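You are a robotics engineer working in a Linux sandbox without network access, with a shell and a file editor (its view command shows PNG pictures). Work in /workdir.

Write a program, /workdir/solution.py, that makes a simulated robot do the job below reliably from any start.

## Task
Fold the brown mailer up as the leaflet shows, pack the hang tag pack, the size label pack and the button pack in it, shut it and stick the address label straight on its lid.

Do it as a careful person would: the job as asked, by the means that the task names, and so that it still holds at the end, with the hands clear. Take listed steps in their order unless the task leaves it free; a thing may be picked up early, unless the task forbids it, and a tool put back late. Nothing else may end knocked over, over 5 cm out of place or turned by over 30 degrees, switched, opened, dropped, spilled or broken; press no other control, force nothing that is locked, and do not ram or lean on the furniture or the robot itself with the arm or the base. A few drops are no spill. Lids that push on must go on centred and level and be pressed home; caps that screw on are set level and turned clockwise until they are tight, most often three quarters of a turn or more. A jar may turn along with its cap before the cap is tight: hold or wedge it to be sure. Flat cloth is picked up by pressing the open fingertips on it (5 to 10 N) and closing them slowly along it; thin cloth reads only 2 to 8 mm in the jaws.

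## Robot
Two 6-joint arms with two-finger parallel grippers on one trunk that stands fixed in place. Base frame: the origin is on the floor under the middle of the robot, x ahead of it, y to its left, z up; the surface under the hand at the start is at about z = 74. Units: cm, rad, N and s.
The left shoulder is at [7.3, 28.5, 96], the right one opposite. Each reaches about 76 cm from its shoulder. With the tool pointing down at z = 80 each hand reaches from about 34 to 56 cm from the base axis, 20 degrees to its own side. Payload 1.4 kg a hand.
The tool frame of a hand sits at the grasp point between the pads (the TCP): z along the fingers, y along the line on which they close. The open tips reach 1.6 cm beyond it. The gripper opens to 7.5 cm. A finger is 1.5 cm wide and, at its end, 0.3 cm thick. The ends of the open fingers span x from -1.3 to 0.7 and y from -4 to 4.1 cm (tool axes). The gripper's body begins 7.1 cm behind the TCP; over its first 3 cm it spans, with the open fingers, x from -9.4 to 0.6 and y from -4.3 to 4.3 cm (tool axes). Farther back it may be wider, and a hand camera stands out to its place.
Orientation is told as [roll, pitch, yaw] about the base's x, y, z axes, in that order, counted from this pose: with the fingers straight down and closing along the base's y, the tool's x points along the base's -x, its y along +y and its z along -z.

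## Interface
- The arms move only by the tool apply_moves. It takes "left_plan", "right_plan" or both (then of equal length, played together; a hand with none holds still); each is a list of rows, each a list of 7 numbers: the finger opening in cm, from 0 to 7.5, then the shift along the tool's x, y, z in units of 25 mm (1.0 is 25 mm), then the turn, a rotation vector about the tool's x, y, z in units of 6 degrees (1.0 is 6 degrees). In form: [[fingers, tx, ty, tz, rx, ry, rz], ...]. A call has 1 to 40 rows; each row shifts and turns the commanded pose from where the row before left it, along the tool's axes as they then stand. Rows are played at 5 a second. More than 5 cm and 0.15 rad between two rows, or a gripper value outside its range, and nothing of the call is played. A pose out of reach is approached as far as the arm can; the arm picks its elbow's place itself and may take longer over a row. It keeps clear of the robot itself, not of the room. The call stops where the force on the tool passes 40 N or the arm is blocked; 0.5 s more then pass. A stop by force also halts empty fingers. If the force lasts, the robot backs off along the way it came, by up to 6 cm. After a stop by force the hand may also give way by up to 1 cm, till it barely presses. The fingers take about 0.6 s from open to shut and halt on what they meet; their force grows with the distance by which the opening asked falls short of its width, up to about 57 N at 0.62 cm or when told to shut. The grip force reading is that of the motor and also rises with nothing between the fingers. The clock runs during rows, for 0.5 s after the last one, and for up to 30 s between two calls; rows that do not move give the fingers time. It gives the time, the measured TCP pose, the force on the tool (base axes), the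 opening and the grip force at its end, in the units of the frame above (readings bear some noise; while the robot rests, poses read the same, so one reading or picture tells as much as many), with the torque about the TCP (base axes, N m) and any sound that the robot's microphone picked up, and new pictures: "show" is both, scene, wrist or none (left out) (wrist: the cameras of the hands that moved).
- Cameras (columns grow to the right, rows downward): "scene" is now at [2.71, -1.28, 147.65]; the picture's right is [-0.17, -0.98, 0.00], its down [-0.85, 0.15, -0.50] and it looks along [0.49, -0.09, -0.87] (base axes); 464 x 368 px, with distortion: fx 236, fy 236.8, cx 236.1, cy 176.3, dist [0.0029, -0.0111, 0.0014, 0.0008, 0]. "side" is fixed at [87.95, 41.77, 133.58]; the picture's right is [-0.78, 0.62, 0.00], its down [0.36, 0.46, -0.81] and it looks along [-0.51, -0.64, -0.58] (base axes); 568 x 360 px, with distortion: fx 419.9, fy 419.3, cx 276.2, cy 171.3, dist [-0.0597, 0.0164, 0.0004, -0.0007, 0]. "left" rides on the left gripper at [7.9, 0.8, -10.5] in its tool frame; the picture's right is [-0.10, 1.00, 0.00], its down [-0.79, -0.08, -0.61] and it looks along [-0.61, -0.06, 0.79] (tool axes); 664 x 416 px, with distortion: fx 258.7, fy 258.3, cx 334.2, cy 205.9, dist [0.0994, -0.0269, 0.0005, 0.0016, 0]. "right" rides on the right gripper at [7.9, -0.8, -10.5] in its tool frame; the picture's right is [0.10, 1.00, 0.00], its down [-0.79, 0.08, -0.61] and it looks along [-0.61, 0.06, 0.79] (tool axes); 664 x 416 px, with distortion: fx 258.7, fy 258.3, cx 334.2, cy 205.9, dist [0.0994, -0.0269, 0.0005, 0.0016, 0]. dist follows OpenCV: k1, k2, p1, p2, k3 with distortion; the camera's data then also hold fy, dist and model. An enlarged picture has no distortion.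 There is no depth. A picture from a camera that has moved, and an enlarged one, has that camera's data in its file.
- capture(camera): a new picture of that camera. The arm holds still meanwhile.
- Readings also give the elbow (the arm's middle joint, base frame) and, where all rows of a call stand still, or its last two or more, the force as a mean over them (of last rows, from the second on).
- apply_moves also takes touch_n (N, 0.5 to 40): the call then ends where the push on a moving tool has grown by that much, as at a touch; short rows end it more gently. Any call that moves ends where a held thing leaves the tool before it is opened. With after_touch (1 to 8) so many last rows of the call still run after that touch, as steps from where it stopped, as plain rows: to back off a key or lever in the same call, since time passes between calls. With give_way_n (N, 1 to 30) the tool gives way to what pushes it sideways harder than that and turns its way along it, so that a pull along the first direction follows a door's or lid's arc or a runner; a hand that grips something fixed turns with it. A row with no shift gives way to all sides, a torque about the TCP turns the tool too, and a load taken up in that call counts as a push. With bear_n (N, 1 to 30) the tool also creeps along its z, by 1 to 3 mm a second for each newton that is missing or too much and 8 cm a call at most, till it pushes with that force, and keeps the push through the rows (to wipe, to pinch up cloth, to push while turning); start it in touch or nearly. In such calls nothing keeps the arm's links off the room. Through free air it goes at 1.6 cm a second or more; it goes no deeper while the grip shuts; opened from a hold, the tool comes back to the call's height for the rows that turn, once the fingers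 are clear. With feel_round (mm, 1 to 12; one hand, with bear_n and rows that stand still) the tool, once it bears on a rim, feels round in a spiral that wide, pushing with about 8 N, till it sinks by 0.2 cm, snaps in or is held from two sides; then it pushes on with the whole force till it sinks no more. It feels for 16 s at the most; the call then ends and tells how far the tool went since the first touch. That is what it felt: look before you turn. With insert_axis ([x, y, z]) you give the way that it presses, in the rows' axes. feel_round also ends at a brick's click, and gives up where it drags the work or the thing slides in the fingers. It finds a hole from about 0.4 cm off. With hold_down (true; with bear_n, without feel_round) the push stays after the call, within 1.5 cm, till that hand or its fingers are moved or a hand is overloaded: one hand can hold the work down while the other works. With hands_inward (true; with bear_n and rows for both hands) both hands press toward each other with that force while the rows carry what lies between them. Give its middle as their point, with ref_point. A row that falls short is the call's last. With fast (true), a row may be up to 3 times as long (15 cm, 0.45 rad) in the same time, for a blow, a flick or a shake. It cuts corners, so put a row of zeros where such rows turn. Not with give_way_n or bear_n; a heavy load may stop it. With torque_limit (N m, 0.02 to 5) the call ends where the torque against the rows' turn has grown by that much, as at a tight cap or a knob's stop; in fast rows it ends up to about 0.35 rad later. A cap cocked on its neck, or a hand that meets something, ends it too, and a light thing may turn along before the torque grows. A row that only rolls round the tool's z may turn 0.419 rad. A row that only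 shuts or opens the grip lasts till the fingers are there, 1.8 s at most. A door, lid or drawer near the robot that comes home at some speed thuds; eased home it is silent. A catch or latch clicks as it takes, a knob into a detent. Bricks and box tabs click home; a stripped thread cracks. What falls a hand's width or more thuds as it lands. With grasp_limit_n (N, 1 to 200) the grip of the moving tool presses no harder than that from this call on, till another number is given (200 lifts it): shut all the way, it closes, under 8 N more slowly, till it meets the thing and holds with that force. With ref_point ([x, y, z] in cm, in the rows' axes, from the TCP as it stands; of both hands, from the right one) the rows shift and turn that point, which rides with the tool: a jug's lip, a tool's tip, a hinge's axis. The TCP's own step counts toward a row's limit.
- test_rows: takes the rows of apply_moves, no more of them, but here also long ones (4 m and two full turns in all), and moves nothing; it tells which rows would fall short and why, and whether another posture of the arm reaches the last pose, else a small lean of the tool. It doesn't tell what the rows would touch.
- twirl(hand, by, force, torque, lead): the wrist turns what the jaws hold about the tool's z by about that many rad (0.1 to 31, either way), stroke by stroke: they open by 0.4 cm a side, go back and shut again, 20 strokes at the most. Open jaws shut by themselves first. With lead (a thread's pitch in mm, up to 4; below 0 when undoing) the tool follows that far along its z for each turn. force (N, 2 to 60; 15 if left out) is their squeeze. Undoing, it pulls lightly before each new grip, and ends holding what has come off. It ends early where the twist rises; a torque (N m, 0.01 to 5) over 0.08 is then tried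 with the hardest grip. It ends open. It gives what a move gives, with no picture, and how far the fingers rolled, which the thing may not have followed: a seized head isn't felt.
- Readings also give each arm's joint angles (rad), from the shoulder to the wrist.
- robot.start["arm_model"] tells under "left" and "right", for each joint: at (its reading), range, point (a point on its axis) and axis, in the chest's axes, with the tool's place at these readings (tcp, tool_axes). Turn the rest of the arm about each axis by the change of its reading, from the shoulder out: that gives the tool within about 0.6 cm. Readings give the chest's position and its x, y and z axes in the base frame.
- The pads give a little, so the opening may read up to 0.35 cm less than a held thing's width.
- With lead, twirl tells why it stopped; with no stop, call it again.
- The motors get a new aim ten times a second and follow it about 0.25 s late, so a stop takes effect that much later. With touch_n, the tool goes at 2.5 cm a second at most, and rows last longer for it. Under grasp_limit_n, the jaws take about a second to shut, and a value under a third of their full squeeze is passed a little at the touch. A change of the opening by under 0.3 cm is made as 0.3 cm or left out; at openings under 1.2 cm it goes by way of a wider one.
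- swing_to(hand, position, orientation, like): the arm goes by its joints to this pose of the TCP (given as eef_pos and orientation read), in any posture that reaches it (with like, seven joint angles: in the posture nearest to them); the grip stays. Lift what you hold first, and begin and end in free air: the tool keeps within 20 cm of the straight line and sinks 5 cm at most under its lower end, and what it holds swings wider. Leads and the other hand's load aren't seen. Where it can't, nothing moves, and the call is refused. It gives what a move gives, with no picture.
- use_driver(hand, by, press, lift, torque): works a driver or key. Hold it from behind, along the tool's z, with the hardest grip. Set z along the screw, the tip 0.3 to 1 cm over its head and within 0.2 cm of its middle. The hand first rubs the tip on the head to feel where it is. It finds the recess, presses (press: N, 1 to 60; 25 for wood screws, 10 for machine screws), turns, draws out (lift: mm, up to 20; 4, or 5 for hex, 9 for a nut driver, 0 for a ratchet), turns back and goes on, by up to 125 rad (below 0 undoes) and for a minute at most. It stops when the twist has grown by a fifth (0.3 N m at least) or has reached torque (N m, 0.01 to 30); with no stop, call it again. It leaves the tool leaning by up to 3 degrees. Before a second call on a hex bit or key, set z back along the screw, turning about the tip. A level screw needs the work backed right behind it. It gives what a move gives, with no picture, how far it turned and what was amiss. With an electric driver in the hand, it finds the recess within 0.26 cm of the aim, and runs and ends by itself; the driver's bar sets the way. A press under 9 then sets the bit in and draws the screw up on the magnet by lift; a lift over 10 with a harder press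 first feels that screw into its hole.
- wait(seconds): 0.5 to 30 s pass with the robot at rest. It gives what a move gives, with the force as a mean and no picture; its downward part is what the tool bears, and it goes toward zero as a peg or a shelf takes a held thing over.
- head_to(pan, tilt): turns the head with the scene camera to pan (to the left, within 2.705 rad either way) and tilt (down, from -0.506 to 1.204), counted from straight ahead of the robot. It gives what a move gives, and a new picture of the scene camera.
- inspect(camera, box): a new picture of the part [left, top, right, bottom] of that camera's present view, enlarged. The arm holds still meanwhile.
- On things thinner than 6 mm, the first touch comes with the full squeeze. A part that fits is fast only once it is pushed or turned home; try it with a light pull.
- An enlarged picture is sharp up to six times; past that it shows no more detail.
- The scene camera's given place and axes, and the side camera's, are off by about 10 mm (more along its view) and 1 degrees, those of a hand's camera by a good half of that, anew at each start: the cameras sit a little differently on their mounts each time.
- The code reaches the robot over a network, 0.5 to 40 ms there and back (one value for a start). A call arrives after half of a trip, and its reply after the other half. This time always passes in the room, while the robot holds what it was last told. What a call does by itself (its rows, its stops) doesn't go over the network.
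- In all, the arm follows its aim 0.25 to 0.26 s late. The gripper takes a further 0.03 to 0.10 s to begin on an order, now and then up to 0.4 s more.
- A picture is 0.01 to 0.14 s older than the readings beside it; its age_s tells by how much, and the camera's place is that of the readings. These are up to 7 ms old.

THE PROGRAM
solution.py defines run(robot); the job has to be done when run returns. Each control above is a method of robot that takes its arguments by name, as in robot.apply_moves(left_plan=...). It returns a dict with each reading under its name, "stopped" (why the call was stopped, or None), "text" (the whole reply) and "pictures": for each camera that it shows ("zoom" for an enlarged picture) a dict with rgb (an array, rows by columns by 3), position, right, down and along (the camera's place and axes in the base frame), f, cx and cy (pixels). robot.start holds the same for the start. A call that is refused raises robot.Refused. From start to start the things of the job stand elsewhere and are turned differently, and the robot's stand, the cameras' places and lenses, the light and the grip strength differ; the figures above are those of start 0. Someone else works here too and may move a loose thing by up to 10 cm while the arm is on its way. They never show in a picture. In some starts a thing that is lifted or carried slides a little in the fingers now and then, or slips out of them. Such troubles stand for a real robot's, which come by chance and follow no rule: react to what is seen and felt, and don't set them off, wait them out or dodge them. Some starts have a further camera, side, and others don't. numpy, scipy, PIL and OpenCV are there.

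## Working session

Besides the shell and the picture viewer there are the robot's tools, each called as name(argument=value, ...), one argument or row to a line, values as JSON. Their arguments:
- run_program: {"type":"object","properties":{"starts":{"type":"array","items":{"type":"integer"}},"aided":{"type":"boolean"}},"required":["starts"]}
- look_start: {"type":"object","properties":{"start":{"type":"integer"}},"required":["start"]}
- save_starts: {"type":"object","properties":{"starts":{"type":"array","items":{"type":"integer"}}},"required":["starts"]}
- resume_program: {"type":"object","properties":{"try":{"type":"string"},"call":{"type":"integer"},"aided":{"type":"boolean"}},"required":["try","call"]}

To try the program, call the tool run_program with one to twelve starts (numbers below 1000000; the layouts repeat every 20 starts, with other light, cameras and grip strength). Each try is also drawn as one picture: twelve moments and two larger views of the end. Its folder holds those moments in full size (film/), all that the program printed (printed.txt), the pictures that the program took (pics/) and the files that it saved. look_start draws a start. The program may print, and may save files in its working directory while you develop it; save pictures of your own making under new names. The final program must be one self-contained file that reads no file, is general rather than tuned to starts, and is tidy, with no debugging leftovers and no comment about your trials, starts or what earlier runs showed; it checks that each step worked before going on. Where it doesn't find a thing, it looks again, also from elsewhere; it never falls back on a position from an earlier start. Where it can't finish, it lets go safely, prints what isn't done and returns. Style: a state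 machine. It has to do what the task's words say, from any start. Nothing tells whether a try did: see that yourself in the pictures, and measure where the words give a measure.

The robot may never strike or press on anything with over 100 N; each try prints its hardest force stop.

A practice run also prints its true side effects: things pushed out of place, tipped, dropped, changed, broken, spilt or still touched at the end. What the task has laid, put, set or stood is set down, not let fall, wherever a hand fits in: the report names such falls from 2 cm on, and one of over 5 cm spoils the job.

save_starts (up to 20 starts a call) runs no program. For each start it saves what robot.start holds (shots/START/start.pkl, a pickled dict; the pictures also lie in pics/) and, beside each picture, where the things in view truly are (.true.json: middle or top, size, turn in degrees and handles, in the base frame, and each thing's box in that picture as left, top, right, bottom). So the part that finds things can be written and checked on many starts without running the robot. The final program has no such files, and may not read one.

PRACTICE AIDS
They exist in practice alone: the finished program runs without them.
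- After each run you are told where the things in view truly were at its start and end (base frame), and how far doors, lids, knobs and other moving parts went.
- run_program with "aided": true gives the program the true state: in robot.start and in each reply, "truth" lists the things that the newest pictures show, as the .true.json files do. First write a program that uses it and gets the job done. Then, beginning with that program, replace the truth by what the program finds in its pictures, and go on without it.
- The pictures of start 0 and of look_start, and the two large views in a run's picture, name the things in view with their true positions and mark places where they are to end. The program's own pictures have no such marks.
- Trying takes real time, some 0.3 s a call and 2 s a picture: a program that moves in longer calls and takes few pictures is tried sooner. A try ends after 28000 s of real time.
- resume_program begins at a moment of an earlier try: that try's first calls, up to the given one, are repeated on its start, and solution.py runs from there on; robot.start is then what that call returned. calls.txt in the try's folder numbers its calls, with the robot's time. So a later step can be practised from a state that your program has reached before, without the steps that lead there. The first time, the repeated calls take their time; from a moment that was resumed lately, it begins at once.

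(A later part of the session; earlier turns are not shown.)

View /workdir/v/m.png

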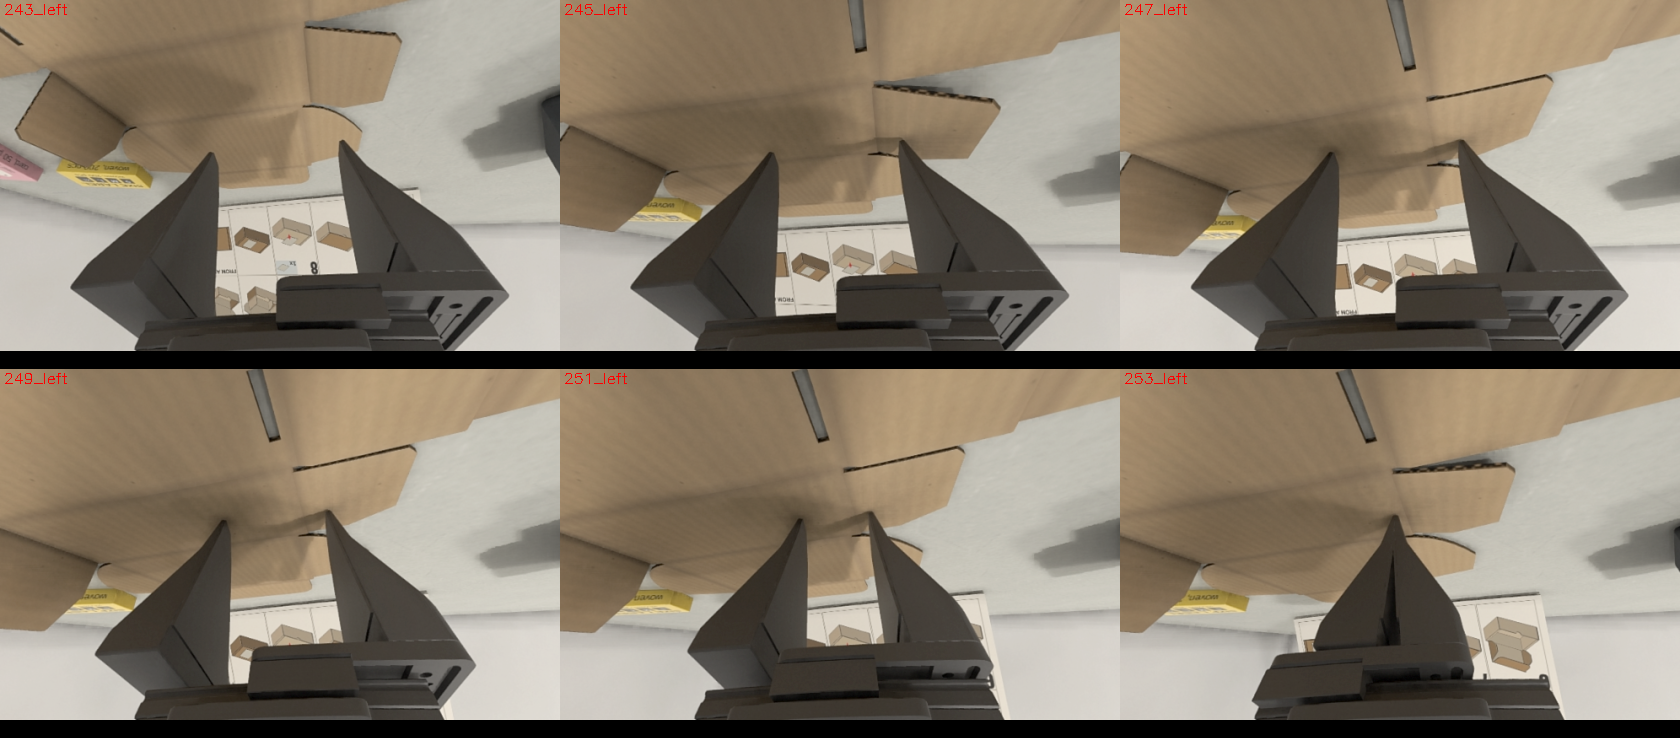

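```bash
cd /workdir && ls && wc -l *.py
```

```text
Z.pkl
__pycache__
b.sh
chk.py
ck2.py
design.py
dev.py
e1.py
e2.py
e3.py
e4.py
e5.py
e6.py
gen.py
geom.py
kin.py
lib.py
mk.sh
mon.py
off.py
outl.pkl
p1_core.py
p2_see.py
p3_job.py
pics
poses.py
runs
shots
sil.py
solution.py
start0
t.py
t2.py
t3.py
t4.py
tab.py
topv.py
v
v0.py
v1.py
x.py
x1.py
x2.py
xl.py
    15 chk.py
    13 ck2.py
    36 design.py
    53 dev.py
    24 e1.py
    20 e2.py
    22 e3.py
    16 e4.py
     9 e5.py
    10 e6.py
    12 gen.py
    90 geom.py
    22 kin.py
   104 lib.py
    12 mon.py
     6 off.py
   287 p1_core.py
   238 p2_see.py
   108 p3_job.py
     1 poses.py
    16 sil.py
   793 solution.py
     5 t.py
     8 t2.py
    17 t3.py
    19 t4.py
    12 tab.py
    11 topv.py
    59 v0.py
    43 v1.py
   106 x.py
    11 x1.py
    13 x2.py
    95 xl.py
  2306 total
```

```bash
cd /workdir && cat p1_core.py p3_job.py dev.py b.sh
```

```text
"""Fold a roll-end mailer, put three packs in it, shut it and stick the address label on its lid.

Lengths are in cm and angles in degrees, except for joint angles and rotation vectors (rad).
The mailer's own frame has its origin on the table under the middle of the base, u towards the
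back wall, v to the left and z up.
"""
from typing import NamedTuple

import cv2
import numpy as np
from scipy.spatial.transform import Rotation

TABLE = 74.0
SIDE = {"left": 1, "right": -1}
OTHER = {"left": "right", "right": "left"}
TIP = np.array([0.0, 0.0, 1.6])          # middle of the fingers' ends, in the tool frame
UP = np.array([0.0, 0.0, 1.0])
FREE = np.zeros(3)


class Trouble(Exception):
    """A step did not work."""


# ---------------------------------------------------------------- geometry

def vec(*x):
    return np.array(x, float)


def unit(v):
    return np.asarray(v, float) / np.linalg.norm(v)


def rot(w):
    return cv2.Rodrigues(np.asarray(w, float))[0]


def rotvec(R):
    return Rotation.from_matrix(R).as_rotvec()


def cos_sin(deg):
    return np.cos(np.radians(deg)), np.sin(np.radians(deg))


def wrap(deg, period=360.0):
    return (deg + period / 2) % period - period / 2


def yawed(deg):
    return rot(vec(0, 0, np.radians(deg)))


def ahead(deg):
    """Leans a downward tool so that its tip leads towards +x."""
    return rot(vec(0, -np.radians(deg), 0))


def leftward(deg):
    """Leans a downward tool so that its tip leads towards +y."""
    return rot(vec(np.radians(deg), 0, 0))


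def down(camera):
    """The tool pointing down, with its camera side facing this compass direction."""
    return yawed(camera) @ np.diag([1.0, -1.0, -1.0])


def slopes(f, x, step):
    """A function's value and its derivatives, by central differences."""
    return f(x), np.stack([(f(x + d) - f(x - d)) / (2 * d.sum()) for d in np.diag(step)], 1)


def robust_fit(linearised, start, spread, scales, noise=0.4):
    """Gauss-Newton with a shrinking outlier scale and a Gaussian prior round the start."""
    x = np.array(start, float)
    prior = np.diag(1 / np.asarray(spread, float) ** 2)
    for scale in scales:
        e, J = linearised(x)
        w = 1 / (1 + (e / scale) ** 2) ** 2 / max(noise, 2 * scale) ** 2
        x -= np.linalg.solve(J.T @ (J * w[:, None]) + prior, J.T @ (w * e) + prior @ (x - start))
    return x


def through_pose(residual, pose_of, x):
    """Linearises a residual that depends on x only by way of a camera pose."""
    p, R = pose_of(x)
    e, by_pose = slopes(lambda d: residual(p + d[:3], rot(d[3:]) @ R), np.zeros(6), [0.06] * 3 + [0.002] * 3)
    moved = [pose_of(x + d) for d in np.eye(len(x)) * 1e-4]
    return e, by_pose @ np.array([np.r_[p1 - p, (R1 @ R.T)[[2, 0, 1], [1, 2, 0]]] for p1, R1 in moved]).T / 1e-4


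# ---------------------------------------------------------------- arms

class Arm:
    """One arm's kinematics, with the errors between its motors' readings and its true pose.

    errors: six joint offsets, sag of elbow and wrist, scale of two wrist joints, a shift and a tilt
    of the whole arm, and the shift and turn of the hand camera on its mount.
    """
    JOINTS = [0, 1, 3, 4, 5, 6]
    STIFFNESS = vec(7000, 7500, 7500, 1400, 1100, 1100)      # N cm / rad
    SPREAD = np.r_[np.radians([1.5, 1.0, 1.0, 3.5, 3.5, 3.5, 0.12, 0.25, 0.5, 0.4]), [3.0] * 3, np.radians([1.0] * 2),
                   [0.5] * 3, np.radians([1.2] * 3)]
    USUAL = np.r_[np.radians([0, 0, 0, 0, 0, 0, 0.45, -0.25]), np.zeros(13)]

    def __init__(self, model, chest):
        self.zero = vec(*model["at"])[self.JOINTS]
        self.limits = np.array(model["range"], float)[self.JOINTS]
        self.points = np.array(model["point"], float)[self.JOINTS] + chest
        self.axes = np.array([unit(model["axis"][j]) for j in self.JOINTS])
        self.tcp = vec(*model["tcp"]) + chest
        self.tool = Rotation.from_matrix(np.array(model["tool_axes"]).T).as_matrix()
        self.errors = np.zeros(len(self.SPREAD))

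    def chain(self, q):
        """Tool place and axes, and each joint's point and axis, for an arm without errors."""
        R, t, points, axes = np.eye(3), np.zeros(3), [], []
        for point, axis, angle in zip(self.points, self.axes, q - self.zero):
            points.append(R @ point + t)
            axes.append(R @ axis)
            R = R @ rot(axis * angle)
            t = points[-1] - R @ point
        return R @ self.tcp + t, R @ self.tool, np.array(points), np.array(axes)

    def bend(self, q, errors):
        """What the true joint angles have over the motors' ones."""
        p, R, points, axes = self.chain(q)
        masses = np.array([(points[2] + points[3]) / 2, points[3], points[4], p + R @ vec(-4, 0, -11)])
        load = [np.cross(masses[j - 2:] - points[j], -UP) @ axes[j] @ vec(0.1, 0.04, 0.04, 0.08)[j - 2:] for j in (2, 3)]
        wrist = errors[7] * load[1] + errors[8] * (q[3] - 0.6)
        return errors[:6] + vec(0, 0, errors[6] * load[0], wrist, errors[9] * (q[4] - 1.57), 0)

    def true_chain(self, q, errors):
        p, R, points, axes = self.chain(q + self.bend(q, errors) if errors.any() else q)
        tilt = rot(np.r_[errors[13:15], 0])
        shift = errors[10:13] + self.points[0] - tilt @ self.points[0]
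        return tilt @ p + shift, tilt @ R, points @ tilt.T + shift, axes @ tilt.T

    def true_pose(self, q, errors=None):
        return self.true_chain(q, self.errors if errors is None else errors)[:2]

    def give_per_newton(self, q):
        """How far each joint's aim has to lead for a force at the tip."""
        p, R, points, axes = self.chain(q)
        return np.cross(axes, p + R @ TIP - points) / self.STIFFNESS[:, None]

    def solve(self, p, R, seed, errors=None):
        """Motor angles that put the true tool at a pose, and by how far they miss it (cm)."""
        best = None
        for q in (seed, vec(*seed[:3], 0.5, 1.57, 1.2), vec(*seed[:3], 0.5, 1.57, -1.2)):
            for _ in range(40):
                here, turned, points, axes = self.true_chain(q, self.errors if errors is None else errors)
                miss = np.r_[p - here, 20 * rotvec(R @ turned.T)]
                if np.linalg.norm(miss) < 0.005:
                    return q, 0.0
                J = np.r_[np.cross(axes, here - points).T, 20 * axes.T]
                dq = np.linalg.solve(J.T @ J + np.eye(6), J.T @ miss)
                q = np.clip(q + dq / max(1, np.abs(dq).max() / 0.4), *self.limits.T)
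            if best is None or np.linalg.norm(miss) < best[1] - 0.1:
                best = q, np.linalg.norm(miss)
        return best


class Stop(NamedTuple):
    """A true tool pose with the fingers' opening and the force (N) that the tip is to exert there. None keeps either."""
    p: np.ndarray
    R: np.ndarray
    g: float = None
    push: np.ndarray = FREE


class Hands:
    """Moves both tools through stops. The joints are springs: aim = where a hand should be + give, which makes its push."""

    def __init__(self, robot):
        self.robot, self.last = robot, robot.start
        self.arm = {h: Arm(robot.start["arm_model"][h], vec(*robot.start["chest position"])) for h in SIDE}
        self.opening = {h: min(7.5, self.last[h + "_grip_width"]) for h in SIDE}
        self.want, self.give, self.sent = {}, {}, {}
        for h in SIDE:
            self.resync(h)

    def resync(self, h):
        self.want[h], self.give[h], self.sent[h] = self.joints(h), np.zeros(6), self.reading(h)

    def settle(self, h):
        """Counts on from where the hand has got to, under the strain that it now has."""
        q = self.joints(h)
        self.want[h], self.give[h] = q, self.want[h] + self.give[h] - q

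    def joints(self, h):
        """The motors' angles, taken from the pose reading, which has less noise than theirs."""
        arm, read = self.arm[h], vec(*self.last[h + "_joint angles"])[Arm.JOINTS]
        q, miss = arm.solve(*self.reading(h), read, 0 * arm.errors)
        return q if miss < 0.05 else read

    def reading(self, h):
        turn = Rotation.from_euler("xyz", self.last[h + "_orientation"]).as_matrix()
        return vec(*self.last[h + "_eef_pos"]), turn @ down(180)

    def pose(self, h):
        return self.arm[h].true_pose(self.joints(h))

    def goal(self, h):
        return self.arm[h].true_pose(self.want[h])

    def width(self, h):
        return self.last[h + "_grip_width"]

    def force(self, h):
        """The force that the tip exerts, by how far the joints give."""
        q = self.joints(h)
        return np.linalg.lstsq(self.arm[h].give_per_newton(q), self.want[h] + self.give[h] - q, rcond=None)[0]

    def reaches(self, h, p, R, margin=0.05):
        q, miss = self.arm[h].solve(p, R, self.want[h])
        return miss < 0.05 and np.abs(self.arm[h].limits - q[:, None]).min() > margin

    def solve(self, h, p, R, seed):
        q, miss = self.arm[h].solve(p, R, seed)
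        if miss > 1.0:
            raise Trouble(f"the {h} hand does not reach {np.round(p, 1)}")
        return q

    def move(self, step=2.0, turn=7.0, show="none", options=None, **ways):
        """Straight lines from stop to stop; both hands' lists are played side by side."""
        ways = {h: way if isinstance(way, list) else [way] for h, way in ways.items()}
        tracks = {h: [(self.want[h], self.give[h], self.opening[h])] for h in ways}
        for stops in zip(*ways.values()):
            legs, count = {}, 1
            for h, (p, R, g, push) in zip(ways, stops):
                q, give, opening = tracks[h][-1]
                p0, R0 = self.arm[h].true_pose(q)
                more = 0 * give if push is None else self.arm[h].give_per_newton(self.arm[h].solve(p, R, q)[0]) @ push - give
                legs[h] = p0, R0, p - p0, rotvec(R0.T @ R), give, more, opening if g is None else g
                need = max(np.linalg.norm(p - p0) / step, np.degrees(np.linalg.norm(legs[h][3])) / turn, abs(more).max() / 0.03)
                count = max(count, int(np.ceil(need - 0.05)))
            for h, (p0, R0, shift, swing, give, more, g) in legs.items():
                for k in np.arange(1, count + 1) / count:
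                    tracks[h].append((self.solve(h, p0 + k * shift, R0 @ rot(k * swing), tracks[h][-1][0]), give + k * more, g))
        return self.play(tracks, show, options)

    def swing(self, show="none", **stops):
        """Goes through free air by the joints, which suits large turns of the wrist."""
        tracks = {}
        for h, (p, R, g, _) in stops.items():
            g = self.opening[h] if g is None else g
            tracks[h] = [(self.want[h], self.give[h], g), (self.solve(h, p, R, self.want[h]), np.zeros(6), g)]
        return self.play(tracks, show)

    def play(self, tracks, show="none", options=None):
        """Turns lists of (motor angles, give, opening) into rows and has them played."""
        rows = {h: [] for h in tracks}
        for i in range(1, len(next(iter(tracks.values())))):
            count = 1
            while True:
                legs = {h: self.leg(h, track[i - 1], track[i], count) for h, track in tracks.items()}
                if all(np.linalg.norm(row[1:4]) < 1.7 and np.linalg.norm(row[4:]) < 1.4 for leg, _ in legs.values() for row in leg):
                    break
                count += 1
            for h, (leg, end) in legs.items():
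                rows[h] += leg
                self.sent[h], (self.want[h], self.give[h], self.opening[h]) = end, tracks[h][i]
        count = len(next(iter(rows.values())))
        for i in range(0, count, 40):
            plans = {h + "_plan": rows[h][i:i + 40] for h in rows}
            self.last = self.robot.apply_moves(show=show if i + 40 >= count else "none", **plans, **(options or {}))
            if self.last["stopped"]:
                for h in SIDE:
                    self.resync(h)
                break
        return self.last

    def leg(self, h, start, end, count):
        rows, (p0, R0) = [], self.sent[h]
        q0, q1 = start[0] + start[1], end[0] + end[1]
        for k in np.arange(1, count + 1) / count:
            p, R = self.arm[h].chain(q0 + k * (q1 - q0))[:2]
            rows.append(np.r_[end[2], R0.T @ (p - p0) / 2.5, np.degrees(rotvec(R0.T @ R)) / 6].tolist())
            p0, R0 = p, R
        return rows, (p0, R0)

    def rest(self, h, g=None, rows=2, show="none", options=None):
        """Stands still, to work the fingers or to let the arm settle."""
        return self.play({h: [(self.want[h], self.give[h], self.opening[h] if g is None else g)] * (rows + 1)}, show, options)

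# ---------------------------------------------------------------- the job

# Looks at the flat blank that calibrate the left hand: tip u, v, z, lean ahead, lean leftward, camera side.
CALIBRATION_LOOKS = [
    (-4, -2, 14, 15, -45, 240), (0, 4, 16, -20, -45, 240), (-6, -3, 10, 0, 5, 220), (0, 4, 10, 35, 15, 220),
    (0, 9, 12, 5, -45, 150), (-4, 6, 13, 40, -20, 130), (-7, 6, 13, 15, 10, 90), (10, 7, 11, 35, -15, 70),
    (3, 9, 15, 35, -10, 60), (-1, 9, 13, 0, -30, 50)]


def tool(h, forward, inward, camera):
    """A tool attitude told for the left hand, mirrored for the right one; inward leans the tip towards the other hand."""
    s = SIDE[h]
    return ahead(forward) @ leftward(-s * inward) @ down(s * camera)


def pointing(h, compass, dip, roll):
    """The same for a tool that points to a compass direction and dips below the horizon; at roll 0 its camera is on top."""
    s = SIDE[h]
    return yawed(s * compass) @ ahead(90 - dip) @ down(s * roll)


class Job:
    def __init__(self, robot):
        self.robot = robot
        self.hands = Hands(robot)
        self.white = {}                      # each camera's tint of the table
        self.head_errors = np.zeros(6)
        self.mount = {}
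        self.centre, self.yaw = None, 0.0    # the mailer's frame
        self.folds = {name: 0.0 for name in PANELS}

    # ---- frames

    def world(self, point):
        return self.centre + np.asarray(point, float) @ yawed(self.yaw).T

    def local(self, point):
        return (point - self.centre) @ yawed(self.yaw)

    def at(self, point, R, g=None, part=TIP, push=FREE):
        """The stop that puts a part of the tool at a point, all in the mailer's frame."""
        B = yawed(self.yaw)
        return Stop(self.world(point) - B @ R @ part, B @ R, g, None if push is None else B @ push)

    def where(self, h, part=TIP):
        p, R = self.hands.pose(h)
        return self.local(p + R @ part)

    def on(self, panel, point, folds=None):
        """A point of the flat blank as the folds carry it, and the direction in which its panel's inner face looks."""
        R, t = panel_frames({**self.folds, **(folds or {})})[panel]
        return R @ point + t, R[:, 2]

    # ---- looking

    def head_view(self, picture):
        view = View(picture, self.white.get("scene"))
        self.white["scene"] = view.white
        view.p, view.R = head_pose(view, self.head_errors)
        return view

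    def overview(self):
        self.hands.last = self.robot.head_to(pan=0.0, tilt=1.05)
        return self.head_view(self.hands.last["pictures"]["scene"])

    def close_up(self, overview, points, border=4):
        pixels = overview.pixels(np.asarray(points))
        low, high = pixels.min(0) - border, pixels.max(0) + border
        half = max((high - low) / overview.size).clip(1 / 6, 1) * overview.size / 2
        middle = np.clip((low + high) / 2, half, overview.size - half)
        box = [int(x) for x in np.r_[middle - half, middle + half]]
        return self.head_view(self.robot.inspect(camera="scene", box=box)["pictures"]["zoom"])

    def park(self, *hs):
        """Takes hands up and out of the head camera's view of the mailer."""
        hs = hs or SIDE
        low = {h: self.hands.goal(h) for h in hs if self.hands.goal(h)[0][2] < TABLE + 14}
        if low:
            self.hands.move(step=3, **{h: Stop(vec(p[0], p[1], TABLE + 15), R) for h, (p, R) in low.items()})
        self.hands.swing(**{h: Stop(vec(28, 29 * SIDE[h], TABLE + 24), down(180)) for h in hs})

    def find_blank(self, with_head=False):
        overview = self.overview()
        self.centre, self.yaw, share = search_blank(overview)
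        if share < 0.5:
            raise Trouble("the flat mailer is not in view")
        corners = [(u, v, 0) for *_, outline in PANELS.values() for u, v in outline]
        view = self.close_up(overview, self.world(corners))
        self.centre, self.yaw, errors, share = fit_blank(view, self.centre, self.yaw, with_head)
        self.head_errors += errors
        return share

    def calibrate_hand(self, h):
        hands, shots = self.hands, []
        for u, v, z, forward, sideways, camera in CALIBRATION_LOOKS:
            R = tool(h, forward, -sideways, camera)
            hands.swing(**{h: Stop(self.centre + vec(u, v * SIDE[h], z) - R @ TIP, R, 7.5)})
            shots.append((hands.rest(h, show="wrist")["pictures"][h], hands.joints(h)))
        whites = np.array([View(picture).white for picture, _ in shots])
        self.white[h] = np.median(whites, 0)
        shots = [(View(picture, self.white[h]), q) for picture, q in shots]
        p, R = hands.reading(h)
        self.mount[h] = R.T @ (shots[-1][0].p - p), R.T @ shots[-1][0].R
        hands.arm[h].errors, share = fit_arm(hands.arm[h], shots, self.mount[h], hands.width(h), self.centre, self.yaw)
        self.park(h)
        return share

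# ---------------------------------------------------------------- DEV ONLY
import pickle,base64,zlib
np.set_printoptions(precision=2,suppress=True,linewidth=200)
SHORT={'front wall':'F','back wall':'B','left front ear':'lfe','right front ear':'rfe','left back ear':'lbe','right back ear':'rbe','left outer wall':'lo','left wall top':'lt','left inner wall':'li','right outer wall':'ro','right wall top':'rt','right inner wall':'ri','lid':'lid','tuck flap':'tk','left lid wing':'lw','right lid wing':'rw'}
class Counting:
    def __init__(s,r): s._r=r; s.n=0; s.start=r.start; s.Refused=r.Refused
    def __getattr__(s,k):
        f=getattr(s._r,k)
        def g(**kw):
            if k=='apply_moves' and globals().get('TEST'):
                s.n+=1; t=s._r.test_rows(**{a:v for a,v in kw.items() if a.endswith('_plan')})['text']
                if 'fall short' in t: print('   SHORT',s.n+1,t[t.find('(row'):][:130])
            s.n+=1; r=f(**kw)
            if r.get('stopped'): print('   STOP',s.n,r['stopped'][:260])
            for l in r.get('text','').split('\n'):
                if 'sound' in l.lower() or 'heard' in l.lower(): print('   SOUND',s.n,l[:90])
            return r
        return g
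class Dev(Job):
    def __init__(s,robot):
        ck=globals().get('CKPT'); robot=Counting(robot); s.T={}; s.now={}
        if not ck: Job.__init__(s,robot); s.name=None; return
        d=pickle.loads(zlib.decompress(base64.b64decode(ck))); s.__dict__.update(d['job']); s.robot=robot; robot.n=d['n']; s.name=d['name']
        s.hands=object.__new__(Hands); s.hands.__dict__.update(d['hands']); s.hands.robot=robot; s.hands.arm={}
        for h in SIDE: a=s.hands.arm[h]=object.__new__(Arm); a.__dict__.update(d['arm'][h])
        if 'aim' in d['hands']: s.hands.want=s.hands.__dict__.pop('aim'); s.hands.give={h:np.zeros(6) for h in SIDE}
        if np.abs(vec(*robot.start['right_eef_pos'])-s.hands.last['right_eef_pos']).max()>.3 or np.abs(vec(*robot.start['left_eef_pos'])-s.hands.last['left_eef_pos']).max()>.3:
            s.hands.last=robot.start; print('resynced')
            for h in SIDE: s.hands.resync(h); s.hands.opening[h]=min(7.5,s.hands.width(h))
    def ck(s,name):
        H={k:v for k,v in s.hands.__dict__.items() if k not in('robot','arm')}; H['last']={k:v for k,v in H['last'].items() if k not in('pictures','truth')}
        d=dict(job={k:v for k,v in s.__dict__.items() if k not in('robot','hands')},hands=H,arm={h:a.__dict__ for h,a in s.hands.arm.items()},n=s.robot.n,name=name)
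        open(f'ck_{name}.txt','w').write(f"{s.robot.n} "+base64.b64encode(zlib.compress(pickle.dumps(d))).decode())
    def tr(s,tag='',cams=('scene','side'),use=False):
        T={}
        for c in cams: T.update({t['name'].replace('brown mailer ',''):t for t in s.robot.capture(camera=c).get('truth',[])})
        s.T=T; s.now.update({v:T[k]['now'] for k,v in SHORT.items() if k in T}); t=T.get('brown mailer')
        print('>>',tag,(t['centre'],t['yaw']+90,t['tilt']) if t else '?',' '.join(f"{v}={T[k]['now']:.0f}" for k,v in SHORT.items() if k in T and abs(T[k]['now'])>0.6))
        if use:
            for k in SHORT:
                if k in T: s.folds[k.replace(' wall top',' top').replace(' wall','').replace(' flap','').replace('lid wing','wing')]=T[k]['now']
        if t and use:
            if not hasattr(s,'gauge'): s.gauge=s.centre-vec(*t['centre'][:2],74),s.yaw-t['yaw']-90
            s.centre=vec(*t['centre'][:2],74)+s.gauge[0]; s.yaw=t['yaw']+90+s.gauge[1]
    def st(s,tag,*hs,part=TIP):
        for h in hs or SIDE:
            p,R=s.hands.pose(h); c,Rc=s.hands.goal(h); B=yawed(s.yaw)
            print(tag,h[0],'tip',s.where(h,part),'e',(p+R@part-c-Rc@part)@B,'er %.0f'%np.degrees(np.linalg.norm(rotvec(R@Rc.T))),'f',(s.hands.force(h)@B).round(1),'read',(vec(*s.hands.last[h+'_contact_force'])@B).round(0),'g',s.hands.width(h))
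    def zoom(s,cam='side',p=(0,0,5),rad=14):
        v=View(s.robot.capture(camera=cam)['pictures'][cam],vec(0,0)); P=s.world(p); x,y=v.pixels(P); r=v.focal[0]*rad/np.linalg.norm(P-v.p); rx=r*v.size[0]/v.size[1]
        s.robot.inspect(camera=cam,box=[int(max(0,x-rx)),int(max(0,y-r)),int(min(v.size[0],x+rx)),int(min(v.size[1],y+r))])
    def go(s,h,*a,step=2,options=None,**k): return s.hands.move(step=step,options=options,**{h:s.at(*a,**k)})
    def way(s,h,pts,R,g=None,part=TIP,push=FREE,**k): return s.hands.move(**k,**{h:[s.at(p,R,g,part,push) for p in pts]})
#!/bin/bash
# b.sh exp.py [RUN ckname]
cd /workdir; cat p1_core.py p2_see.py p3_job.py dev.py $1 > solution.py
if [ -n "$2" ]; then d=$(ls -d runs/$2* | tail -1); read n c < <(cat $d/ck_$3.txt; echo); echo "CKPT='$c'" >> solution.py; echo "try $(basename $d) call $n"; fi
python3 -m py_compile solution.py
```

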